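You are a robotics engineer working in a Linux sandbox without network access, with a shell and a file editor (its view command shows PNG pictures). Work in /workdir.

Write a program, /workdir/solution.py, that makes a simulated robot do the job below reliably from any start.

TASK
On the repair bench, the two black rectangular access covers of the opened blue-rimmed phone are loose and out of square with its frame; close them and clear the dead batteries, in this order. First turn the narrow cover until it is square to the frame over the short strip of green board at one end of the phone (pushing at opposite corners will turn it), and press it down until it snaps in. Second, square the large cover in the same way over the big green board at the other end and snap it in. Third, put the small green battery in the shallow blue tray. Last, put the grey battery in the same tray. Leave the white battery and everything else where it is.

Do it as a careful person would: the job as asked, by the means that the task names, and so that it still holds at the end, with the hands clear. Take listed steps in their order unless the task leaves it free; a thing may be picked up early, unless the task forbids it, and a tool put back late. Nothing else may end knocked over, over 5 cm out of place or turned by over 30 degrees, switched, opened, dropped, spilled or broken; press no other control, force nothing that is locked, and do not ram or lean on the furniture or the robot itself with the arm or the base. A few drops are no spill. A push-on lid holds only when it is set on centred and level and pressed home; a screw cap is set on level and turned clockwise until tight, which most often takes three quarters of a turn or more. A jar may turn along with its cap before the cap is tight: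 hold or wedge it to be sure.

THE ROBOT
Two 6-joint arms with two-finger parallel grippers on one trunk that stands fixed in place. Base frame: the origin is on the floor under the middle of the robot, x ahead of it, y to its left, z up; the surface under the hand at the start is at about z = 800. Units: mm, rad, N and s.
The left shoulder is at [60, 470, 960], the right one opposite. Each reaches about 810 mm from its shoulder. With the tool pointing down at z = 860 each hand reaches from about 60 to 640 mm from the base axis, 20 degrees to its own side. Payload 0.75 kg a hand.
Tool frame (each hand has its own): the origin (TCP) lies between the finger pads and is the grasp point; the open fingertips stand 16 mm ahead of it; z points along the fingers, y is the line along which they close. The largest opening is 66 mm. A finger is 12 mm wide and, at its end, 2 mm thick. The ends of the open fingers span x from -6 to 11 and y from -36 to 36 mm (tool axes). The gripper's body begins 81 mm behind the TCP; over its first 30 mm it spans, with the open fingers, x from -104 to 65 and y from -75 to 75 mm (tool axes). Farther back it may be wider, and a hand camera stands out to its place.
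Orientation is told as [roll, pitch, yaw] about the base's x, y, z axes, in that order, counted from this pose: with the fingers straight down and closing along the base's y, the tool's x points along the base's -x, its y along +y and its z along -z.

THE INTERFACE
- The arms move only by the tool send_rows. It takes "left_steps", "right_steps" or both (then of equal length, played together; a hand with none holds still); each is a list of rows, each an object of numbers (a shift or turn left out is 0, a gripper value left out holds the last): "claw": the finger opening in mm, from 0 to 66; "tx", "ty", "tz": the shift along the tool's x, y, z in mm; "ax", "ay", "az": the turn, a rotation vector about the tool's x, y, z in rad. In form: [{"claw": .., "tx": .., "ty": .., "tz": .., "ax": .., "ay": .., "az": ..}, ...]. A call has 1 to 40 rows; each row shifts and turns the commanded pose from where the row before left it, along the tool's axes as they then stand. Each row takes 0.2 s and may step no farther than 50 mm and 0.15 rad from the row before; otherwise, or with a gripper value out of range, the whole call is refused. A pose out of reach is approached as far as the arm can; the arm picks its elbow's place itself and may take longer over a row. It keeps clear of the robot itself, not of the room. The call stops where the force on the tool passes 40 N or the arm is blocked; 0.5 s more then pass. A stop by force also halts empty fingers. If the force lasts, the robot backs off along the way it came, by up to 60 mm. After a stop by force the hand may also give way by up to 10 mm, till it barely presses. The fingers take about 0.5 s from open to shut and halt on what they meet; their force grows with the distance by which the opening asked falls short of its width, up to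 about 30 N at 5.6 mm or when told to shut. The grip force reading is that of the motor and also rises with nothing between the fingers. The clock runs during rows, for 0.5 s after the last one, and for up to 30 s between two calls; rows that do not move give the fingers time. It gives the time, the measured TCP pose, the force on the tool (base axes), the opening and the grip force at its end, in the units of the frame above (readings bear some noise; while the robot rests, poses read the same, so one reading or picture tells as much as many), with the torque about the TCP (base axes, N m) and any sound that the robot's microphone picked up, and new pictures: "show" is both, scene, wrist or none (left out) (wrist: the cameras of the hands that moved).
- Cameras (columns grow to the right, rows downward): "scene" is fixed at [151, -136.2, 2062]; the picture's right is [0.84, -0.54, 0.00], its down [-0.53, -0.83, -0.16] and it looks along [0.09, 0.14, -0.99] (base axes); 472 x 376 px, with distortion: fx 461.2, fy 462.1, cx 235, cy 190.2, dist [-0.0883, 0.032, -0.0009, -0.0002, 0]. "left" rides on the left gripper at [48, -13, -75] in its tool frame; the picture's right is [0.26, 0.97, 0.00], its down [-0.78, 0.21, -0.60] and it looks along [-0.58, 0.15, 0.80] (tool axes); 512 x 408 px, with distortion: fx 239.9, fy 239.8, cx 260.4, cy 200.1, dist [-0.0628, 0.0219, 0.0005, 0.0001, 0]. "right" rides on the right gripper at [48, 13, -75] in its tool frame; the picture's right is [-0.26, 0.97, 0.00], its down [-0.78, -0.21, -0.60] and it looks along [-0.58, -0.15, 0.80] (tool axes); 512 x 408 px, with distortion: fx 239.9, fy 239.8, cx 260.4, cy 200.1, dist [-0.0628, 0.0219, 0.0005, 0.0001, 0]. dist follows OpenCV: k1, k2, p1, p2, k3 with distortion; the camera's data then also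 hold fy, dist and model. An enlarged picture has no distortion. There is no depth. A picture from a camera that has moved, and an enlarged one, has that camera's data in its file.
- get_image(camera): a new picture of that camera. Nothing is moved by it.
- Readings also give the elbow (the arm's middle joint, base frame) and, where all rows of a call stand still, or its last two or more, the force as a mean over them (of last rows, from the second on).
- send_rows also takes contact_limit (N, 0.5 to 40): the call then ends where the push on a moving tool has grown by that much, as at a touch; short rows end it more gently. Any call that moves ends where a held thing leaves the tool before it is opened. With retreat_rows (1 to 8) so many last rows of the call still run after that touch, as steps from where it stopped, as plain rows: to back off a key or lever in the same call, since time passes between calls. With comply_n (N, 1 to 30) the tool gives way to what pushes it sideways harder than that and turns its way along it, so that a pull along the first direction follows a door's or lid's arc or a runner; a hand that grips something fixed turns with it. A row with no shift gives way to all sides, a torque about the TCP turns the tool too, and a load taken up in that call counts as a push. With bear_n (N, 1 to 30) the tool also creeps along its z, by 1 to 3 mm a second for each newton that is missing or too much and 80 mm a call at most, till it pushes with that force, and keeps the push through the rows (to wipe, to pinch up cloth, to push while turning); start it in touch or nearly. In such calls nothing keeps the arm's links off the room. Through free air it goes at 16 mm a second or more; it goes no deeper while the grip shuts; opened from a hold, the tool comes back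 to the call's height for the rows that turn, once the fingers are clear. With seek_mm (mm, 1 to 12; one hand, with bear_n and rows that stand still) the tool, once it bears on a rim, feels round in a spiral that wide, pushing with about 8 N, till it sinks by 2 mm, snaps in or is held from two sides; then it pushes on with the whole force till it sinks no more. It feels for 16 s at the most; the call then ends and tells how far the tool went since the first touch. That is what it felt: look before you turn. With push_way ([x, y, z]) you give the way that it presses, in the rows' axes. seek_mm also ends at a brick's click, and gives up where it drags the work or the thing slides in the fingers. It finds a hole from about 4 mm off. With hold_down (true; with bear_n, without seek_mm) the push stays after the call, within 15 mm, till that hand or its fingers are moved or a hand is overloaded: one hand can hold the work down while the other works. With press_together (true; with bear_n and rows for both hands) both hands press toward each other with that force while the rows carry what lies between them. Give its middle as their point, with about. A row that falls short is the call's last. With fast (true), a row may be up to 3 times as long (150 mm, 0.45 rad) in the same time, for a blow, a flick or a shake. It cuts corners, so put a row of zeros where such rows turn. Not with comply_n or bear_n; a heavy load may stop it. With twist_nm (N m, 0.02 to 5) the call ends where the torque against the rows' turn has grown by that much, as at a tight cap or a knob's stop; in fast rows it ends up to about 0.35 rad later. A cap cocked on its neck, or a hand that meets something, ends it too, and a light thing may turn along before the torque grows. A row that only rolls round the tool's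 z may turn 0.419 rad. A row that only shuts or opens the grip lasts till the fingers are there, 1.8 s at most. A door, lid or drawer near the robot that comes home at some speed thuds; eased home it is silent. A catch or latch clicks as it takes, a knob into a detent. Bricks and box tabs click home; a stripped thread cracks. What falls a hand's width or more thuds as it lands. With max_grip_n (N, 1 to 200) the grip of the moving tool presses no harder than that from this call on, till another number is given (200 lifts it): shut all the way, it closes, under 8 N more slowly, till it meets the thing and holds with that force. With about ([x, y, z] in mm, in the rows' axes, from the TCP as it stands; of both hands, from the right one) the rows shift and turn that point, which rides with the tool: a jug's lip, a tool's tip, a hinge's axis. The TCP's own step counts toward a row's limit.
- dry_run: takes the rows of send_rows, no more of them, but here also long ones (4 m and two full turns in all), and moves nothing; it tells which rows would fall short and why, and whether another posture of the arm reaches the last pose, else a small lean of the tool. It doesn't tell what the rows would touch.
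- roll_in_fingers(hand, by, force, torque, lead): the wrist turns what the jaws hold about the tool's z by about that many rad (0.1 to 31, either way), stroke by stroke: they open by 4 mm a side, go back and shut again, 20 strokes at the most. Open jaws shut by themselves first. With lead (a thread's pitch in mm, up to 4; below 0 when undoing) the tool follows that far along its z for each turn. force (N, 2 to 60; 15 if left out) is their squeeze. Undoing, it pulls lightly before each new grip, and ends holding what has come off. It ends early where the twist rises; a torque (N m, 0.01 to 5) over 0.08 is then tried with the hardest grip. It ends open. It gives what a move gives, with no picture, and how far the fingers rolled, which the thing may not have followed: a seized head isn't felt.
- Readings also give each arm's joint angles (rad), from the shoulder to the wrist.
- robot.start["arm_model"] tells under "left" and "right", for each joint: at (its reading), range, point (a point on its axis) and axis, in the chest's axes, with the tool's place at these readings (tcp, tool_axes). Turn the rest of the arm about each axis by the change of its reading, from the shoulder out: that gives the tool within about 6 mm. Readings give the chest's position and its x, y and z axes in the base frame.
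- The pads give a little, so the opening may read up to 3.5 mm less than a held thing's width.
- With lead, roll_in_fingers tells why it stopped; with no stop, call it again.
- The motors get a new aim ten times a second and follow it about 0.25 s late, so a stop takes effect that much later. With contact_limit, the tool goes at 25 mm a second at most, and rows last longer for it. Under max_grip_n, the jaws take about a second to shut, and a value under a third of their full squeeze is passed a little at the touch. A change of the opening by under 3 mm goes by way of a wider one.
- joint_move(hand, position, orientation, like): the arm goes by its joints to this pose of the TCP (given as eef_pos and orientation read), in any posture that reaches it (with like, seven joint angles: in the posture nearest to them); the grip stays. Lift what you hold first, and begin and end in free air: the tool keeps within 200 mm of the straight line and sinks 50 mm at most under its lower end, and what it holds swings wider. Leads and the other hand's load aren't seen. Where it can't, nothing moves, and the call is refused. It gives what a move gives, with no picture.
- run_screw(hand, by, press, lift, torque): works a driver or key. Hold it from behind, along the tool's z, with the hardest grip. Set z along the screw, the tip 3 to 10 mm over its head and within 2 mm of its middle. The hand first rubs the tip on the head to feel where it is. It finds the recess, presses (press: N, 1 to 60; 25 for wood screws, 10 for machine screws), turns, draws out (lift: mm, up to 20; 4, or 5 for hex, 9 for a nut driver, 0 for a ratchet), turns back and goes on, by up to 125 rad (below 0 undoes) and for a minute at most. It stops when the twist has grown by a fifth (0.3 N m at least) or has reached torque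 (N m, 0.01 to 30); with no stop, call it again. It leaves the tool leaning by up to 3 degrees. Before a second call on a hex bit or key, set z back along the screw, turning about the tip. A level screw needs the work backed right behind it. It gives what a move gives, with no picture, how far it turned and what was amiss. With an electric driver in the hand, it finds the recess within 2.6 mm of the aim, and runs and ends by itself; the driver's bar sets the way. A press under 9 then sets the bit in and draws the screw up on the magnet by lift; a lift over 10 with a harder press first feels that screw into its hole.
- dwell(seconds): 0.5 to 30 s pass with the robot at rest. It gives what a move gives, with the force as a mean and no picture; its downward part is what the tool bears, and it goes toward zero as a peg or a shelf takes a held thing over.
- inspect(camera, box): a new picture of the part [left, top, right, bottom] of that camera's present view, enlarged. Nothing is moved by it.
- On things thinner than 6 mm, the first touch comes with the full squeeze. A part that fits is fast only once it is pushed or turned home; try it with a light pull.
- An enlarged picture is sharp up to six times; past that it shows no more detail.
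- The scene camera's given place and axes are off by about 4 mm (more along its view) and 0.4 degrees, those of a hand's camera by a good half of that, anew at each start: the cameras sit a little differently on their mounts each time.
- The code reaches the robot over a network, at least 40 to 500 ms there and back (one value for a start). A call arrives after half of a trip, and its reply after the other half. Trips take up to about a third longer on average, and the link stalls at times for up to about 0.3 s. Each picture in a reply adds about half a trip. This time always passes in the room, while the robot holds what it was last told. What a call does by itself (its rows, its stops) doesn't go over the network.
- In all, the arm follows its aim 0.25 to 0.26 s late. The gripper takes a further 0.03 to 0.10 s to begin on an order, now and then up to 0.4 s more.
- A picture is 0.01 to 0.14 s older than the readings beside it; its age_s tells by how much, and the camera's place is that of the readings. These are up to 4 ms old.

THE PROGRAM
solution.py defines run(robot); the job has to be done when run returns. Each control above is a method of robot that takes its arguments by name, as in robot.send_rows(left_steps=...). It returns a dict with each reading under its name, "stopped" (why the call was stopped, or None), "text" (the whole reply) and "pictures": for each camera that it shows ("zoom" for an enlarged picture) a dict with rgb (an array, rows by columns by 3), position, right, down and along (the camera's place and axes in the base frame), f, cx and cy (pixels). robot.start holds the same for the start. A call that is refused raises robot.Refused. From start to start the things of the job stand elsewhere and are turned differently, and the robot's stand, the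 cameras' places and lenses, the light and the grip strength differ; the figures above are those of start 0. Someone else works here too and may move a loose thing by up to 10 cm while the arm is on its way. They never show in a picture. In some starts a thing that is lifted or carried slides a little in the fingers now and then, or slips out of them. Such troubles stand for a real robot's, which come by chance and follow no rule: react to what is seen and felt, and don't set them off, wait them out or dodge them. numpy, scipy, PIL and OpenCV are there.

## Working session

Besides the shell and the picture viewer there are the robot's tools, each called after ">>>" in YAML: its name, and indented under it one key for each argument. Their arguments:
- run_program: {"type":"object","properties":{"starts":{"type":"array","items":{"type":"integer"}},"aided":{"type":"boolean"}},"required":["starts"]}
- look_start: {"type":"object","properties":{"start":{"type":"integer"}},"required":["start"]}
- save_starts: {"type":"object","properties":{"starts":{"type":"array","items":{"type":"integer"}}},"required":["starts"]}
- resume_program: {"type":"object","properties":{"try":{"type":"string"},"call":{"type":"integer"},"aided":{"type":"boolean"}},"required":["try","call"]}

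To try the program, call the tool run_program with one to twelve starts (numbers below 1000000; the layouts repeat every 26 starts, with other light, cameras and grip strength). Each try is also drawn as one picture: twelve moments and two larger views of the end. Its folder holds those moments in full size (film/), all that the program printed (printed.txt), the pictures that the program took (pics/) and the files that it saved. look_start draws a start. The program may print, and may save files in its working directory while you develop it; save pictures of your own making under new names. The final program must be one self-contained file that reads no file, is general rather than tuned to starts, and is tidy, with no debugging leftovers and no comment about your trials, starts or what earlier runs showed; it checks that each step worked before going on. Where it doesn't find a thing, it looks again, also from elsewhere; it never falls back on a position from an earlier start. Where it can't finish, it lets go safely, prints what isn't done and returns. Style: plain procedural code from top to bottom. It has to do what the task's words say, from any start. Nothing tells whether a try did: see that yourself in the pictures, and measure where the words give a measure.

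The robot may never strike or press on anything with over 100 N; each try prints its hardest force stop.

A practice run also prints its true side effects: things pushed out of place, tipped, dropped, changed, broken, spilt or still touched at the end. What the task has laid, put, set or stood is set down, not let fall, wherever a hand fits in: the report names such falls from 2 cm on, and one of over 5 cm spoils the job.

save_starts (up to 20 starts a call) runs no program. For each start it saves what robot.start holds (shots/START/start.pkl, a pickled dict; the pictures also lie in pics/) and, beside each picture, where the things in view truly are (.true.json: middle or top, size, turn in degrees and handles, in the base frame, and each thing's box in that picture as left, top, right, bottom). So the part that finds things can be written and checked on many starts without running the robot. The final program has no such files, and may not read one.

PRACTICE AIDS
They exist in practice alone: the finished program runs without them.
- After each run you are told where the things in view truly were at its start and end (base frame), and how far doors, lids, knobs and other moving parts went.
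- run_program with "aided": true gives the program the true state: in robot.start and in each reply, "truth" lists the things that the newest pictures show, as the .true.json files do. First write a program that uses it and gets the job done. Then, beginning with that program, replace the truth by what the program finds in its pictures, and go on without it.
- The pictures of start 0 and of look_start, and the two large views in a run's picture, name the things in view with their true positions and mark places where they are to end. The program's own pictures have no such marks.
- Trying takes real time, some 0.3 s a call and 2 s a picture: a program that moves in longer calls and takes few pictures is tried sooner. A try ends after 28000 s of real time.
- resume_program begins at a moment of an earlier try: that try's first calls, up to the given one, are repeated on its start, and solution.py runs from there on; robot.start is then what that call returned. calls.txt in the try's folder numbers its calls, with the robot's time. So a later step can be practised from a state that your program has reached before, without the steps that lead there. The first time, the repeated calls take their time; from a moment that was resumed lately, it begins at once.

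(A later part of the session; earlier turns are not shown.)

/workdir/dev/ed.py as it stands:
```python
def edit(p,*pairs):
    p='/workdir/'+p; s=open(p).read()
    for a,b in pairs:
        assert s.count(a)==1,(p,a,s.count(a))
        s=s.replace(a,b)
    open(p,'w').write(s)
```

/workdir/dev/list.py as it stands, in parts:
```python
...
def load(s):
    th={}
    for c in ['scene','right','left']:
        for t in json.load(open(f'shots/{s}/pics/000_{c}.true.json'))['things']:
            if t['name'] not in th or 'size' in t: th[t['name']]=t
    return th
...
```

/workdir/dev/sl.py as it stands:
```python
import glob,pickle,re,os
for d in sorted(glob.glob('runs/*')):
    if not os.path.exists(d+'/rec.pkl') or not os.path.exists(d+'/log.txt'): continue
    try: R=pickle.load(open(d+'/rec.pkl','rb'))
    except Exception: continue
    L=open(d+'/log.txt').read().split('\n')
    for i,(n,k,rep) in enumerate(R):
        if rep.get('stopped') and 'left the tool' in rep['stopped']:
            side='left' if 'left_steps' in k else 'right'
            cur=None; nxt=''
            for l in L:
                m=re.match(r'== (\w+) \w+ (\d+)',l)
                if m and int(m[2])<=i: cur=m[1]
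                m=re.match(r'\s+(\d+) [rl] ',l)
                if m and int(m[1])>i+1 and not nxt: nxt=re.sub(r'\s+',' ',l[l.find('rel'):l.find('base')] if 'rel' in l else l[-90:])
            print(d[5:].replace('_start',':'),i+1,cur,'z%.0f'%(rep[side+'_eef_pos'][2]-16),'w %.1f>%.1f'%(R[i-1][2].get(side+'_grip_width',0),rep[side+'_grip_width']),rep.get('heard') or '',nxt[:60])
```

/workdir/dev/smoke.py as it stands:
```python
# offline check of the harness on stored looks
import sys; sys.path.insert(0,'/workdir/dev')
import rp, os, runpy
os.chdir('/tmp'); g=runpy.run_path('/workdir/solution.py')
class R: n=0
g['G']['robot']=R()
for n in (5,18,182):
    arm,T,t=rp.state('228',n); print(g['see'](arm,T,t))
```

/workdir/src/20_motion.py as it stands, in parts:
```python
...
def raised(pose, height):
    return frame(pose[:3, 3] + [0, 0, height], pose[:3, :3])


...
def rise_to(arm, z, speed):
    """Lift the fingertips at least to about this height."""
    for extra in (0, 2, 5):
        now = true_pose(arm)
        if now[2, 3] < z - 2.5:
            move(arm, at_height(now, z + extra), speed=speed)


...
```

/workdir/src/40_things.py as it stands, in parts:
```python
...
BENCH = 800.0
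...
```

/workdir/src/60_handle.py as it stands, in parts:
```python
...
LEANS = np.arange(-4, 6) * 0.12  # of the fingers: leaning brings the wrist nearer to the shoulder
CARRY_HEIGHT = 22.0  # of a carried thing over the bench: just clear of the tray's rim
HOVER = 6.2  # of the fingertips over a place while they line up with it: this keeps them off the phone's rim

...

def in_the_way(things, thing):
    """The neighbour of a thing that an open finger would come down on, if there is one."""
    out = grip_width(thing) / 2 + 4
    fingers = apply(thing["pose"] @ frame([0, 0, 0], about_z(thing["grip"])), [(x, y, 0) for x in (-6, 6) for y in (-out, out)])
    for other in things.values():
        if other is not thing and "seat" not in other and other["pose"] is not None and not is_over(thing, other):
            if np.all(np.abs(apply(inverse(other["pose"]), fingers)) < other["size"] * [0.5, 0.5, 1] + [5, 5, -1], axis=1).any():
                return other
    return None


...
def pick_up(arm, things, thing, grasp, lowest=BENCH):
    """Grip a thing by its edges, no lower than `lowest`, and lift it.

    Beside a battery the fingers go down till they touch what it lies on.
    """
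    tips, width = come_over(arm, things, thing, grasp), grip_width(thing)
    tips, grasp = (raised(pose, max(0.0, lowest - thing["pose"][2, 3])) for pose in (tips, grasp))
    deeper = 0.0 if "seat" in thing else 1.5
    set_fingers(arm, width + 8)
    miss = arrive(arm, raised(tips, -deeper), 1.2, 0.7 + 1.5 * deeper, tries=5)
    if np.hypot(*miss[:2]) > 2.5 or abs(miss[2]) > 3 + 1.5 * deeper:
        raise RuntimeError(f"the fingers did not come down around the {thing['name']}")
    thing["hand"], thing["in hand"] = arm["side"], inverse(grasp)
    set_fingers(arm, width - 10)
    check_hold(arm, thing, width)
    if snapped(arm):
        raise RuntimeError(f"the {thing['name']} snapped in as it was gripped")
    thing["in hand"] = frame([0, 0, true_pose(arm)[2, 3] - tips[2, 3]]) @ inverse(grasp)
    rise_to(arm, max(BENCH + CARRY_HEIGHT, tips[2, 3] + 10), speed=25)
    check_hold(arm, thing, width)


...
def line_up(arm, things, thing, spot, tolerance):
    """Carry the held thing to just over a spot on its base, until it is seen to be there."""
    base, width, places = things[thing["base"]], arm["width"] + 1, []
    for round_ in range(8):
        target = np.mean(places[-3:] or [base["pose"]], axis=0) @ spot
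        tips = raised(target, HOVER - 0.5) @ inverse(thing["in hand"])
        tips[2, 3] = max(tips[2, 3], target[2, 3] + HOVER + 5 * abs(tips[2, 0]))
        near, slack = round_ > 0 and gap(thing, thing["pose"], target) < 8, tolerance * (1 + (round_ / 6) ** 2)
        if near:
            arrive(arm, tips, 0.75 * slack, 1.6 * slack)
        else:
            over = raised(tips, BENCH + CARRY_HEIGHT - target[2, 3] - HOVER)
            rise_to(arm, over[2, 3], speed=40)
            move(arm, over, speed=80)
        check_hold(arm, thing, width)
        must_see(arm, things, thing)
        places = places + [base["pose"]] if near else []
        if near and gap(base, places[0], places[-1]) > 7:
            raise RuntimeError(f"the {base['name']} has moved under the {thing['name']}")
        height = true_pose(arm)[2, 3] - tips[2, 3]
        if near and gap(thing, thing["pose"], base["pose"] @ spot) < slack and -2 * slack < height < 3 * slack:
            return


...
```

```bash
cd /workdir; cp -r src src_old9; python3 - <<'E'
import sys; sys.path.insert(0,'dev')
from ed import edit
edit('src/60_handle.py',
("CARRY_HEIGHT = 22.0  # of a carried thing over the bench: just clear of the tray's rim\n","CLEARANCE = 9.0  # of a carried thing over the rim of the phone or tray, so that it cannot fall far\n"),
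("""def in_the_way(things, thing):""","""def carry_height(things, thing):
    return BENCH + things[thing["base"]]["size"][2] + CLEARANCE


def in_the_way(things, thing):"""),
("rise_to(arm, max(BENCH + CARRY_HEIGHT, tips[2, 3] + 10), speed=25)","rise_to(arm, max(carry_height(things, thing), tips[2, 3] + CLEARANCE), speed=25)"),
("over = raised(tips, BENCH + CARRY_HEIGHT - target[2, 3] - HOVER)","over = raised(tips, carry_height(things, thing) - target[2, 3] - HOVER)"))
E
grep -n "CARRY_HEIGHT" -r src dev/h.py dev/smoke.py; dev/mk dev/none.py && python3 dev/smoke.py | tail -3; grep -hE " [rl] H z8(1[4-9]|2)" runs/05[0-2]_*/log.txt | grep -E "narro|large" | awk '{print $4}' | tr '\n' ' '
```

```text
True
True
True
z822.0 z822.5 z825.0 z823.2 z823.4 z822.5 z823.1 z822.3 z821.4 z824.1 z824.6 z823.6 z826.6 z823.4 z821.5 z822.1 z822.7 z821.3 z823.0 z824.6 z814.9 z814.0 z822.7 z823.2 z823.4 z823.6 
```

>>> run_program:
  starts: [90003,90008,432,414,434,90013]

```text
start 90003: the program ran to its end; ended at 258 s after 129 calls; force stops 0; side effects: none; picture: runs/059_start90003/film.png
truly, at the start (base frame, mm): blue opened phone middle [411.0, -136.0, 804.0], turned -80.0 degrees; old green battery middle [325.0, 78.0, 802.0], turned 167.0 degrees; shallow blue tray middle [455.0, 57.0, 806.0], turned -26.0 degrees; worn grey battery middle [322.0, 223.0, 802.0], turned -11.0 degrees; speaker cover middle [363.0, -145.0, 806.0], turned -115.0 degrees; board cover middle [467.0, -143.0, 809.0], turned -14.0 degrees; long tweezers middle [639.0, -153.0, 807.0], turned -88.0 degrees; new white battery middle [600.0, -270.0, 806.0], turned -90.0 degrees; brass precision screwdriver middle [635.0, -129.0, 809.0], turned -94.0 degrees; full glue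 tube middle [648.0, -205.0, 812.0], turned -90.0 degrees; work board middle [665.0, -100.0, 802.0], turned -90.0 degrees; blue back cover middle [645.0, 50.0, 805.0], turned -93.0 degrees; board brush middle [620.0, 305.0, 807.0], turned -90.0 degrees; replacement display middle [640.0, -365.0, 801.0], turned -90.0 degrees; red probe lead middle [498.0, 559.0, 802.0]
truly, at the end (base frame, mm): blue opened phone middle [408.0, -136.0, 804.0], turned -80.0 degrees; old green battery middle [457.0, 93.0, 806.0], turned -123.0 degrees; shallow blue tray middle [455.0, 57.0, 806.0], turned -26.0 degrees; worn grey battery middle [445.0, 38.0, 809.0], turned -115.0 degrees; red probe lead middle [498.0, 559.0, 802.0]; black probe lead middle [526.0, 560.0, 802.0]; speaker cover middle [343.0, -148.0, 805.0], turned -80.0 degrees; new white battery middle [600.0, -270.0, 806.0], turned -90.0 degrees; silver phone middle [640.0, -455.0, 804.0], turned -87.0 degrees; board brush middle [620.0, 305.0, 807.0], turned -90.0 degrees; replacement display middle [640.0, -365.0, 801.0], turned -90.0 degrees; board cover middle [455.0, -128.0, 805.0], turned -80.0 degrees; blue cleaning cloth middle [644.0, -568.0, 801.0]; full glue tube middle [648.0, -205.0, 812.0], turned -90.0 degrees
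truly, parts that move: tool drawer slides from 0 (shut) to 340 (open) mm: 0 at the start, 0 to 0 on the way, 0 at the end
Setback: the right hand stopped in row 5 (right hand): the held thing left the tool.
Setback: the left hand stopped in row 14 (left hand): the held thing left the tool.
All done.

start 90008: the program ran to its end; ended at 264 s after 126 calls; force stops 0; side effects: none; picture: runs/059_start90008/film.png
truly, at the start (base frame, mm): blue opened phone middle [429.0, -106.0, 804.0], turned -61.0 degrees; old green battery middle [402.0, 136.0, 802.0], turned -102.0 degrees; shallow blue tray middle [511.0, 96.0, 806.0], turned -177.0 degrees; worn grey battery middle [418.0, 228.0, 802.0], turned 7.0 degrees; speaker cover middle [386.0, -130.0, 806.0], turned -96.0 degrees; board cover middle [484.0, -94.0, 809.0], turned 5.0 degrees
truly, at the end (base frame, mm): blue opened phone middle [427.0, -106.0, 804.0], turned -61.0 degrees; old green battery middle [510.0, 134.0, 806.0], turned -87.0 degrees; shallow blue tray middle [513.0, 96.0, 806.0], turned -177.0 degrees; worn grey battery middle [514.0, 74.0, 806.0], turned -87.0 degrees; red probe lead middle [548.0, 559.0, 802.0]; speaker cover middle [369.0, -138.0, 805.0], turned -61.0 degrees; new white battery middle [650.0, -270.0, 806.0], turned -90.0 degrees; silver phone middle [690.0, -455.0, 804.0], turned -87.0 degrees; board brush middle [670.0, 305.0, 807.0], turned -90.0 degrees; replacement display middle [690.0, -365.0, 801.0], turned -90.0 degrees; board cover middle [469.0, -83.0, 805.0], turned -61.0 degrees; blue cleaning cloth middle [694.0, -568.0, 801.0]
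truly, parts that move: tool drawer slides from 0 (shut) to 340 (open) mm: 0 at the start, 0 to 0 on the way, 0 at the end
All done.

start 432: the program ran to its end; ended at 370 s after 158 calls; force stops 0; side effects: none; picture: runs/059_start432/film.png
truly, at the start (base frame, mm): blue opened phone middle [312.0, -132.0, 804.0], turned -163.0 degrees; old green battery middle [296.0, 0.0, 802.0], turned -179.0 degrees; shallow blue tray middle [414.0, 70.0, 806.0], turned -5.0 degrees; worn grey battery middle [282.0, 230.0, 802.0], turned -77.0 degrees; speaker cover middle [297.0, -86.0, 806.0], turned 162.0 degrees; board cover middle [312.0, -189.0, 809.0], turned -97.0 degrees; board brush middle [570.0, 305.0, 807.0], turned -90.0 degrees; long tweezers middle [589.0, -153.0, 807.0], turned -88.0 degrees; new white battery middle [550.0, -270.0, 806.0], turned -90.0 degrees; brass precision screwdriver middle [585.0, -129.0, 809.0], turned -94.0 degrees; full glue tube middle [598.0, -205.0, 812.0], turned -90.0 degrees; blue back cover middle [595.0, 50.0, 805.0], turned -93.0 degrees; work board middle [615.0, -100.0, 802.0], turned -90.0 degrees; iron cord middle [657.0, 203.0, 807.0]; replacement display middle [590.0, -365.0, 801.0], turned -90.0 degrees; red probe lead middle [448.0, 559.0, 802.0]
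truly, at the end (base frame, mm): blue opened phone middle [311.0, -133.0, 804.0], turned -163.0 degrees; old green battery middle [417.0, 107.0, 806.0], turned -95.0 degrees; shallow blue tray middle [417.0, 70.0, 806.0], turned -5.0 degrees; worn grey battery middle [404.0, 50.0, 806.0], turned -94.0 degrees; red probe lead middle [448.0, 559.0, 802.0]; black probe lead middle [476.0, 560.0, 802.0]; board cover middle [324.0, -178.0, 805.0], turned -163.0 degrees; silver phone middle [590.0, -455.0, 804.0], turned -87.0 degrees; board brush middle [570.0, 305.0, 807.0], turned -90.0 degrees; new white battery middle [550.0, -270.0, 806.0], turned -90.0 degrees; replacement display middle [590.0, -365.0, 801.0], turned -90.0 degrees; tool drawer middle [387.0, 461.0, 669.0], slid to 0.0 (shut 0.0, open 340.0); blue cleaning cloth middle [594.0, -568.0, 801.0]; multimeter dial middle [652.0, 600.0, 835.0], turned to 0.0 degrees (shut 0.0, open 60.0); full glue tube middle [598.0, -205.0, 812.0], turned -90.0 degrees; red probe middle [691.0, 495.0, 805.0], turned 90.0 degrees
truly, parts that move: tool drawer slides from 0 (shut) to 340 (open) mm: 0 at the start, 0 to 0 on the way, 0 at the end; multimeter dial turns from 0 (shut) to 60 (open) degrees: 0 at the start, 0 to 0 on the way, 0 at the end; display drawer slides from 0 (shut) to 340 (open) mm: 0 at the start, 0 to 0 on the way, 0 at the end
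Setback: the right hand stopped in row 7 (right hand): the held thing left the tool.
Setback: the right hand stopped in row 8 (right hand): the held thing left the tool.
Setback: the left hand stopped in row 15 (left hand): the held thing left the tool.
All done.

start 414: the program ran to its end; ended at 263 s after 123 calls; force stops 0; side effects: none; picture: runs/059_start414/film.png
truly, at the start (base frame, mm): blue opened phone middle [364.0, -90.0, 804.0], turned 149.0 degrees; old green battery middle [245.0, 93.0, 802.0], turned -75.0 degrees; shallow blue tray middle [408.0, 92.0, 806.0], turned -104.0 degrees; worn grey battery middle [289.0, 310.0, 802.0], turned -74.0 degrees; speaker cover middle [388.0, -48.0, 806.0], turned 115.0 degrees; board cover middle [322.0, -128.0, 809.0], turned -145.0 degrees; long tweezers middle [589.0, -103.0, 807.0], turned -88.0 degrees; brass precision screwdriver middle [585.0, -79.0, 809.0], turned -94.0 degrees; new white battery middle [550.0, -220.0, 806.0], turned -90.0 degrees; work board middle [615.0, -50.0, 802.0], turned -90.0 degrees; full glue tube middle [598.0, -155.0, 812.0], turned -90.0 degrees; blue back cover middle [595.0, 100.0, 805.0], turned -93.0 degrees; orange opening pick middle [699.0, -107.0, 804.0], turned -70.0 degrees; rubber band middle [710.0, -55.0, 805.0]; replacement display middle [590.0, -315.0, 801.0], turned -90.0 degrees; rubber band middle [710.0, 10.0, 805.0]
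truly, at the end (base frame, mm): blue opened phone middle [363.0, -89.0, 804.0], turned 150.0 degrees; old green battery middle [370.0, 100.0, 806.0], turned -14.0 degrees; shallow blue tray middle [408.0, 92.0, 806.0], turned -104.0 degrees; worn grey battery middle [431.0, 86.0, 806.0], turned -104.0 degrees; red probe lead middle [448.0, 609.0, 802.0]; board brush middle [570.0, 355.0, 807.0], turned -90.0 degrees; silver phone middle [590.0, -405.0, 804.0], turned -87.0 degrees; replacement display middle [590.0, -315.0, 801.0], turned -90.0 degrees; blue cleaning cloth middle [594.0, -518.0, 801.0]; new white battery middle [550.0, -220.0, 806.0], turned -90.0 degrees; tool drawer middle [387.0, 511.0, 669.0], slid to 0.0 (shut 0.0, open 340.0); board cover middle [339.0, -130.0, 805.0], turned 150.0 degrees; iron cord middle [657.0, 253.0, 807.0]; red probe middle [691.0, 545.0, 805.0], turned 90.0 degrees; full glue tube middle [598.0, -155.0, 812.0], turned -90.0 degrees; gold phone chassis middle [720.0, 445.0, 803.0], turned -90.0 degrees
truly, parts that move: tool drawer slides from 0 (shut) to 340 (open) mm: 0 at the start, 0 to 0 on the way, 0 at the end; display drawer slides from 0 (shut) to 340 (open) mm: 0 at the start, 0 to 0 on the way, 0 at the end
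Setback: the large cover is not in the fingers.
All done.

start 434: the program ran to its end; ended at 322 s after 165 calls; force stops 0; side effects: none; picture: runs/059_start434/film.png
truly, at the start (base frame, mm): blue opened phone middle [329.0, -80.0, 804.0], turned 57.0 degrees; old green battery middle [303.0, 84.0, 802.0], turned -99.0 degrees; shallow blue tray middle [421.0, 104.0, 806.0], turned -177.0 degrees; worn grey battery middle [290.0, 298.0, 802.0], turned 114.0 degrees; speaker cover middle [370.0, -106.0, 806.0], turned 23.0 degrees; board cover middle [292.0, -37.0, 809.0], turned 123.0 degrees; long tweezers middle [589.0, -103.0, 807.0], turned -88.0 degrees; new white battery middle [550.0, -220.0, 806.0], turned -90.0 degrees; brass precision screwdriver middle [585.0, -79.0, 809.0], turned -94.0 degrees; full glue tube middle [598.0, -155.0, 812.0], turned -90.0 degrees; work board middle [615.0, -50.0, 802.0], turned -90.0 degrees; blue back cover middle [595.0, 100.0, 805.0], turned -93.0 degrees; replacement display middle [590.0, -315.0, 801.0], turned -90.0 degrees; orange opening pick middle [699.0, -107.0, 804.0], turned -70.0 degrees; rubber band middle [710.0, -55.0, 805.0]; screw dish middle [695.0, -210.0, 810.0], turned -90.0 degrees
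truly, at the end (base frame, mm): blue opened phone middle [329.0, -81.0, 804.0], turned 57.0 degrees; old green battery middle [423.0, 66.0, 806.0], turned -87.0 degrees; shallow blue tray middle [424.0, 105.0, 806.0], turned -177.0 degrees; worn grey battery middle [423.0, 125.0, 806.0], turned 92.0 degrees; red probe lead middle [448.0, 609.0, 802.0]; board brush middle [570.0, 355.0, 807.0], turned -90.0 degrees; silver phone middle [590.0, -405.0, 804.0], turned -87.0 degrees; replacement display middle [590.0, -315.0, 801.0], turned -90.0 degrees; blue cleaning cloth middle [594.0, -518.0, 801.0]; new white battery middle [550.0, -220.0, 806.0], turned -90.0 degrees; tool drawer middle [387.0, 511.0, 669.0], slid to 0.0 (shut 0.0, open 340.0); speaker cover middle [384.0, -117.0, 805.0], turned 57.0 degrees; iron cord middle [657.0, 253.0, 807.0]; board cover middle [289.0, -56.0, 805.0], turned 57.0 degrees; full glue tube middle [598.0, -155.0, 812.0], turned -90.0 degrees; gold phone chassis middle [720.0, 445.0, 803.0], turned -90.0 degrees
truly, parts that move: tool drawer slides from 0 (shut) to 340 (open) mm: 0 at the start, 0 to 0 on the way, 0 at the end
Setback: the right hand stopped in row 4 (right hand): the held thing left the tool.
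Setback: the left hand stopped in row 10 (left hand): the held thing left the tool.
All done.

start 90013: the program ran to its end; ended at 218 s after 118 calls; force stops 0; side effects: none; picture: runs/059_start90013/film.png
truly, at the start (base frame, mm): blue opened phone middle [460.0, -101.0, 804.0], turned 18.0 degrees; old green battery middle [345.0, 51.0, 802.0], turned -1.0 degrees; shallow blue tray middle [513.0, 109.0, 806.0], turned -94.0 degrees; worn grey battery middle [356.0, 205.0, 802.0], turned -135.0 degrees; board cover middle [458.0, -45.0, 809.0], turned 84.0 degrees; speaker cover middle [476.0, -147.0, 806.0], turned -16.0 degrees; long tweezers middle [689.0, -153.0, 807.0], turned -88.0 degrees; brass precision screwdriver middle [685.0, -129.0, 809.0], turned -94.0 degrees; new white battery middle [650.0, -270.0, 806.0], turned -90.0 degrees; work board middle [715.0, -100.0, 802.0], turned -90.0 degrees; blue back cover middle [695.0, 50.0, 805.0], turned -93.0 degrees; full glue tube middle [698.0, -205.0, 812.0], turned -90.0 degrees
truly, at the end (base frame, mm): blue opened phone middle [459.0, -101.0, 804.0], turned 19.0 degrees; old green battery middle [475.0, 111.0, 806.0], turned -5.0 degrees; shallow blue tray middle [513.0, 109.0, 806.0], turned -94.0 degrees; worn grey battery middle [535.0, 107.0, 806.0], turned -94.0 degrees; red probe lead middle [548.0, 559.0, 802.0]; black probe lead middle [576.0, 560.0, 802.0]; speaker cover middle [480.0, -164.0, 805.0], turned 19.0 degrees; new white battery middle [650.0, -270.0, 806.0], turned -90.0 degrees; silver phone middle [690.0, -455.0, 804.0], turned -87.0 degrees; board brush middle [670.0, 305.0, 807.0], turned -90.0 degrees; replacement display middle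 [690.0, -365.0, 801.0], turned -90.0 degrees; board cover middle [444.0, -57.0, 805.0], turned 19.0 degrees
truly, parts that move: tool drawer slides from 0 (shut) to 340 (open) mm: 0 at the start, 0 to 0 on the way, 0 at the end
All done.
```

```bash
cd /workdir; W=170 dev/lg 414 30 75; dev/sum 90003 90008 432 434 90013; python3 dev/sl.py | grep "^059"
```

```text
 30 r z853.2 phone 1.00/0.63/0.12 narro 1.00/1/0.00 rel [0.3 0.1 0 -0.2] base [356.1 -87.9 145.8]
 32 r z819.7 phone 0.99/0.58/0.14 narro 0.99/1/0.00 rel [0.4 0 0 -0.2] base [355.9 -87.7 145.6]
 press 6 33
 HEARD 34 snap
 37 r z862.9 phone 1.00/0.61/0.12 narro 1.00/1/0.00 rel [0.2 0.1 0 -0.1] base [355.5 -88 146 ]
== large cover 37 t 81.2
 39 r z861.3 phone 0.97/0.64/0.07 large 0.98/1/0.00 rel [16.8 7.3 3.4 0 0 65.8] base [361.3 -98.9 145.4]
plan right [0 0 0] [47.2 0 ] [423 438]
 41 r z852.2 phone 0.98/0.20/0.25 large 0.98/1/0.00 rel [16.7 6.7 3.4 0 0 66 ] base [369.8 -95.4 145.3]
 43 r z823.3 phone 1.00/0.22/0.10 large 0.95/1/0.00 rel [16.8 6.6 3.4 0 0 66.1] base [369.7 -94.7 145.2]
 arrive x3 b [-0.4 0.3 -0.3] [-0.2 0.2 0.4] z808.0 [-0 0 -0.1]
 width 47.6 57.9
!! SETBACK 50 the large cover is not in the fingers
== large cover 53 t 119.2
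 55 r z861.9 phone 0.99/0.43/0.08 large 0.88/1/0.00 rel [1.3 -1.5 0 0.3] base [363.1 -91.3 145.5]
plan right [0 0 0] [47.2 0 ] [447 445]
 57 r z850.0 phone 1.00/0.57/0.05 large 0.77/1/0.00 rel [2.1 -2.1 0 -0.3] base [368.4 -98 145.6]
 59 r z819.8 phone 0.99/0.51/0.03 large 0.92/1/0.00 rel [1.4 -2 1.9 0 -2 0.2] base [369 -97.3 145.4]
 push home 59
 arrive x1 b [-0.3 0.1 -0.3] [-0.4 0.8 0 ] z805.1 [0.1 -0.1 -0.1]
 67 r z851.2 phone 1.00/0.70/0.06 large 0.97/1/0.00 rel [0.2 -0.2 0 -0.4] base [369.6 -95.9 145.5]
 69 r z819.2 phone 1.00/0.57/0.04 large 0.94/1/0.00 rel [0.2 -0.3 0 -0.5] base [369.6 -95.9 145.4]
 press 6 70
 HEARD 71 snap
 74 r z859.0 phone 1.00/0.71/0.07 large 0.97/1/0.00 rel [-0.2 0 0 -0.3] base [368.6 -96.2 145.5]
== green battery 74 t 164.7
--- 90003
survey 3 (any phone 0.76/1/0.21) (any tray 1.00/1/0.03) (any green 0.99/1/0.28) (any grey 1.00/1/0.14) [([414.3, -138.7, -80.3]), ([328.5, 74.6, 167.3]), ([325.7, 219 , -
!! SETBACK 64 the right hand row 5 (right hand): the held thing left the tool
 move off 66 [-0.2 0.1 9.4] z838
 move off 67 [0.2 0.4 9.6] z860
!! SETBACK 97 the left hand row 14 (left hand): the held thing left the tool
 move off 99 [0.7 -0.1 12.6] z833
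moves [-0.5 0.2 1.2] [1.2 1.4 2.8]
END calls 129 t 257.8 cpu 28
2 5 2 5 1 2 4 1 1 4 1 1 4 1 
--- 90008
survey 3 (any phone 0.75/1/0.17) (any tray 1.00/1/0.04) (any green 1.00/1/0.13) (any grey 0.99/1/0.11) [([426.4, -105.1, -61.7]), ([400.5, 137.5, -102.3]), ([417.2, 229.7
 push home 62
moves [-0.3 0.4 0.5] [0.9 1 1.1]
END calls 126 t 264.2 cpu 29
1 1 1 6 6 2 1 1 1 2 1 
--- 432
survey 3 (any phone 0.79/1/0.08) (any tray 1.00/1/0.03) (any green 0.99/1/0.03) (any grey 1.00/1/0.04) [([311 , -128.8, -162.8]), ([294.1, 3.4, -178.2]), ([279.6, 233.7, 
!! SETBACK 43 the right hand row 7 (right hand): the held thing left the tool
!! SETBACK 59 the right hand row 8 (right hand): the held thing left the tool
!! SETBACK 150 the left hand row 15 (left hand): the held thing left the tool
 move off 152 [2 -1.6 11.9] z840
moves [0.2 0 1 ] [1.1 1.2 2.1]
END calls 158 t 370.2 cpu 37
1 2 3 1 1 1 1 1 2 6 3 5 4 2 1 3 1 1 
--- 434
survey 3 (any phone 0.79/1/0.04) (any tray 0.99/1/0.06) (any green 1.00/1/0.06) (any grey 1.00/1/0.06) [([326.9, -81.5, 56.6]), ([301.7, 83.4, -99.8]), ([290.1, 297.1, 11
!! SETBACK 13 the right hand row 4 (right hand): the held thing left the tool
 move off 15 [-0.1 1.7 8.7] z835
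 move off 16 [1 0.7 9.5] z860
 move off 110 [-4.3 -0.7 -6.1] z822
 move off 118 [-1.1 1.3 -6.2] z823
 move off 119 [-1 1 -6.1] z860
!! SETBACK 136 the left hand row 10 (left hand): the held thing left the tool
 move off 138 [1.9 -0.5 13 ] z830
 move off 139 [0.5 0.5 14 ] z860
moves [-1.1 -0.4 0 ] [1.6 1.2 3.8]
END calls 165 t 322.0 cpu 33
1 1 1 3 6 6 4 3 2 1 2 3 3 1 1 1 1 1 
--- 90013
survey 3 (any phone 0.72/1/0.07) (any tray 0.99/1/0.05) (any green 1.00/1/0.14) (any grey 1.00/1/0.04) [([461.2, -106.6, 18.1]), ([348.4, 45.8, -1.6]), ([360.6, 198.6, -1
moves [-0.1 0.1 0.4] [1.1 1.3 1.2]
END calls 118 t 217.8 cpu 27
1 3 4 3 5 1 2 2 1 1 
059:432 43 large z819 w 56.5>47.8  rel [17.3 5.5 3.4 0. -0. 87.1] 
059:432 59 large z817 w 56.7>47.6  rel [ 20.2 5.6 3.4 0. -0. 110.9] 
059:432 150 grey z823 w 59.9>50.9  rel [-11.9 -21.5 3.7 -0. 0. -88.8] 
059:434 13 narrow z818 w 19.5>10.9  rel [ 1.8 18. -0. 0. -0. -36.3] 
059:434 136 grey z810 w 60.0>50.8  95/0.81/0.05 grey 0.93/1.00/0.09 [343.8 208.3 800. 0. 0. 103
059:90003 64 large z821 w 0.0>47.4  rel [-0.1 -0.3 0. 0. 0. 0.2] 
059:90003 97 green z818 w 59.0>50.9  rel [-14.6 34.1 3.7 -0. -0. -97.1] 
```

```bash
cd /workdir; E='s/x/x/' W=170 dev/lg 434 92 140
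```

```text
 94 r z861.7 phone 1.00/0.72/0.10 large 0.93/1/0.00 rel [-0.4 0 0 -0.4] base [330.1 -69.2 61.6] err [-0.9 -0.2 3.2] 
== green battery 94 t 182.8
 97 l z856.2 green 1.00/1/0.14 [297 71.4 800 0 0 -100.3] err [-0.3 1.4 0.1] 
plan left [0 0 0] [-38.5 -90 ] [463 547]
 99 l z857.1 tray 0.88/0.66/0.09 [419.9 95.2 800 0 0 1.6] err [1.3 1.7 0.7] 
 101 l z840.2 green 1.00/1/0.16 [296.9 72.1 800 0 0 -100.1] err [0.3 1.8 0.7] 
 103 l z811.6 green 0.98/1/0.16 [297.2 72.5 800 0 0 -100 ] err [0.4 1.8 0.6] 
 arrive x2 b [0 0 0] [-0.9 -0.4 2.2] z799.0 [0.3 0.6 0.5]
 move off 110 [-4.3 -0.7 -6.1] z822
 111 l H z816.5 tray 1.00/0.27/0.08 green 0.95/0.85/0.19 rel [-1.8 -37.2 16.4 0 -1.6 -90 ] base [418.5 94.2 1.6] err [0.9 2.5 0.6] 
 arrive x3 b [0 0 0] [-0.3 -0.6 -1.9] z810.1 [0.5 0.7 -0.2]
 115 l H z807.9 tray 0.96/0.38/0.04 green 0.99/0.85/0.19 rel [-1 -39.1 7.7 -0.7 0.9 -90.1] base [418.4 94.2 1.5] err [0.9 2.9 0.7] 
 move off 118 [-1.1 1.3 -6.2] z823
 move off 119 [-1 1 -6.1] z860
 120 l z854.1 tray 0.91/0.51/0.05 green 0.98/1/0.18 rel [-3.6 -38.9 6.6 0.2 -1.9 -89.6] base [421.9 93.8 1.3] err [1.2 2.9 0.6] 
== grey battery 120 t 235.9
 122 l z856.4 grey 1.00/1/0.10 [289.7 289.6 800 0 0 113.4] err [0.1 2.1 1.2] 
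plan left [0 0 -90] [22 90] [290 502]
 124 l z857.0 tray 1.00/0.70/0.08 [423.2 95.9 800 0 0 1.5] err [1.1 2.6 0.3] 
 126 l z841.5 grey 0.95/1/0.09 [290 292.8 800 0 0 113.4] err [0.7 2.6 1.7] 
 128 l z811.8 grey 0.91/0.97/0.10 [290.3 292.9 800 0 0 113.6] err [1.2 2.7 1.7] 
 arrive x3 b [0 0 0] [-0.8 -0.7 2.1] z799.0 [-0.1 0.3 0.1]
!! SETBACK 136 the left hand row 10 (left hand): the held thing left the tool
 move off 138 [1.9 -0.5 13 ] z830
 move off 139 [0.5 0.5 14 ] z860
 recover 139
 arrive x1 b [0 0 0] [0.5 1.8 11.3] z874.0 [-1.2 -1.5 0.8]
 arrive x1 b [0.1 0 0.1] [-0.4 0.1 -0.2] z885.4 [0 0 0.2]
== grey battery 141 t 277.5
```

```bash
cd /workdir; cat > dev/mz.py <<'E'
import glob,re,numpy as np
Z=[]
for f in sorted(glob.glob('runs/0[4-5]*/log.txt')):
    prev=None
    for l in open(f):
        m=re.match(r'\s+(\d+) ([rl]) H z([\d.]+) (\w+)',l)
        if m and prev!='H': Z.append((float(m[3]),m[4],m[2],f[5:-8],m[1]))
        if re.match(r'\s+(\d+) ([rl]) ',l): prev='H' if m else ''
for b in ('tray','phone'):
    z=sorted(x for x in Z if x[1]==b); print(b,len(z),np.percentile([x[0] for x in z],[1,5,50,95,99]).round(1)); print(z[:8])
E
python3 dev/mz.py
```

```text
tray 120 [817.  819.9 822.6 825.5 827.2]
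[(811.4, 'tray', 'l', '050_start454', '86'), (816.5, 'tray', 'l', '059_start434', '111'), (819.1, 'tray', 'l', '056_start80004', '55'), (819.3, 'tray', 'l', '046_start415', '105'), (819.3, 'tray', 'l', '050_start450', '119'), (819.8, 'tray', 'l', '048_start438', '105'), (819.9, 'tray', 'l', '046_start418', '111'), (819.9, 'tray', 'l', '048_start438', '129')]
phone 117 [816.  817.1 823.  825.3 827.6]
[(815.6, 'phone', 'r', '059_start434', '32'), (816.0, 'phone', 'r', '059_start90013', '15'), (816.2, 'phone', 'r', '059_start90003', '47'), (816.4, 'phone', 'r', '059_start90003', '16'), (816.9, 'phone', 'r', '059_start432', '15'), (817.0, 'phone', 'r', '059_start414', '18'), (817.1, 'phone', 'r', '059_start434', '77'), (817.5, 'phone', 'r', '059_start90008', '15')]
```

```bash
cd /workdir; sed 's/  */ /g' runs/050_start454/log.txt | awk '$1 ~ /^[0-9]+$/ {n=$1} n>=70 && n<=100' | cut -c1-170; python3 - <<'E'
import pickle,numpy as np
R=pickle.load(open('runs/059_start434/rec.pkl','rb'))
for i in list(range(0,2))+list(range(94,112)):
    n,k,r=R[i]
    if n=='send_rows': print(i+1,list(k)[0][:4],len(list(k.values())[0]),r['left_eef_pos'],r['left_orientation'],r['left_contact_force'])
E
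```

```text
 70 l z852.6 green 1.00/1.00/0.04 [364.1 13.9 800. -0. -0. 121.5] err [ 0.1 -0.9 -0.6] 
 72 l z819.1 green 0.99/1.00/0.04 [364.1 14.4 800. 0. 0. 121.5] err [ 0.2 -0.7 -0.6] 
 arrive x4 b [ 1. 0.7 -1.6] [ 0. -0.7 1.2] z801.6 [-0.2 -0.1 0. ]
 81 l H z827.2 tray 0.93/0.71/0.04 green 0.95/0.85/0.04 rel [ 0.2 41.3 24.4 1. 0.5 88.9] base [499.4 11.2 2. ] err [ 0.4 -1.3 0.2] 
 arrive x2 b [1.3 0.4 0.3] [-0.3 0.3 0.8] z812.2 [ 0.3 0.2 -0.1]
 84 l H z813.2 (any tray 0.78/0.67/0.05) tray 0.78/0.67/0.05 green 0.91/0.84/0.05 rel [-0.6 41. 10.4 0.2 -0.2 90.5] base [498.9 9.5 1.3] err [ 0.5 -1.4 0.3] 
 arrive x1 b [1.5 0.4 0.6] [-0.8 -0.1 -0.8] z812.2 [0.3 0.3 0.1]
 86 l H z811.4 tray 0.85/0.67/0.08 green 0.97/0.85/0.04 rel [-0.4 37.4 8.6 0.4 -0.4 89.7] base [499.1 9.9 1.6] err [ 0.5 -1.3 0.4] 
 move off 89 [0.4 0.5 5.3] z825
 move off 90 [0.8 0.2 5.4] z860
 91 l z865.1 tray 0.97/0.77/0.04 green 0.99/1.00/0.04 rel [-0.4 31.4 3.7 -0. -0. 90.7] base [498.4 14.4 1.3] err [ 0.2 -0.8 0.4] 
== grey battery 91 t 201.2
 93 l z863.1 grey 0.93/1.00/0.11 [388. 192.3 800. 0. 0. 68.8] err [-0.4 -0.4 -0. ] 
plan left [ 0. 34.4 -90. ] [-23.5 180. ] [551. 563.]
 95 l z863.4 tray 1.00/0.73/0.07 [499.8 14.8 800. -0. 0. 0.9] err [ 0.6 0.4 -0.6] 
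 97 l z851.1 grey 1.00/1.00/0.11 [386.9 191.4 800. -0. -0. 68.9] err [ 0.2 0.5 -0.3] 
 99 l z819.2 grey 0.99/1.00/0.12 [386.6 191.3 800. -0. -0. 68.9] err [ 0.8 0.5 -0.2] 
 arrive x2 b [1.5 0.4 0.6] [ 0.2 -0.4 1.6] z803.2 [0.2 0.2 0.1]
1 righ 10 [292.8, 199.7, 1108.6] [0.009, 0.007, 0.0] [1.4, -1.8, 2.3]
2 left 7 [338.8, 416.5, 1036.7] [-0.001, 0.002, -0.005] [13.1, -2.4, 5.1]
95 righ 13 [338.2, 418.2, 1037.0] [-0.003, 0.0, -0.002] [-0.4, -0.3, 0.2]
96 left 18 [296.6, 84.6, 872.6] [-0.012, 0.01, -1.744] [-8.0, 12.7, 0.8]
98 left 18 [421.4, 101.5, 871.9] [-0.016, 0.01, 0.04] [-13.5, 14.7, -0.9]
100 left 18 [293.2, 70.4, 856.1] [0.003, -0.025, -1.751] [7.3, -11.6, -4.7]
102 left 4 [292.9, 71.5, 827.4] [0.002, -0.021, -1.747] [1.7, -2.6, 5.1]
104 left 4 [292.7, 72.1, 826.6] [0.0, -0.019, -1.747] [0.7, -1.3, 4.9]
105 left 9 [293.9, 71.1, 816.9] [0.002, -0.026, -1.74] [0.1, -0.4, 14.7]
106 left 9 [295.7, 71.2, 817.0] [0.005, -0.026, -1.737] [2.2, -3.7, 17.5]
107 left 4 [296.7, 71.0, 816.5] [0.012, -0.028, -1.737] [3.8, -4.2, 17.2]
108 left 6 [295.8, 70.9, 833.3] [0.005, -0.016, -1.745] [0.5, 1.4, -9.3]
109 left 3 [295.0, 71.8, 835.9] [-0.002, -0.01, -1.745] [0.8, -0.5, -9.4]
110 left 9 [416.3, 55.0, 831.8] [-0.005, -0.026, -1.543] [-14.9, 16.0, 0.9]
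112 left 9 [414.5, 52.4, 821.2] [-0.018, 0.008, -1.541] [0.1, -0.3, 7.0]
```

```bash
cd /workdir; cat src/*.py > solution.py; python3 -m py_compile solution.py; cp solution.py dev/final_v2.py
```

```text
(no output)
```

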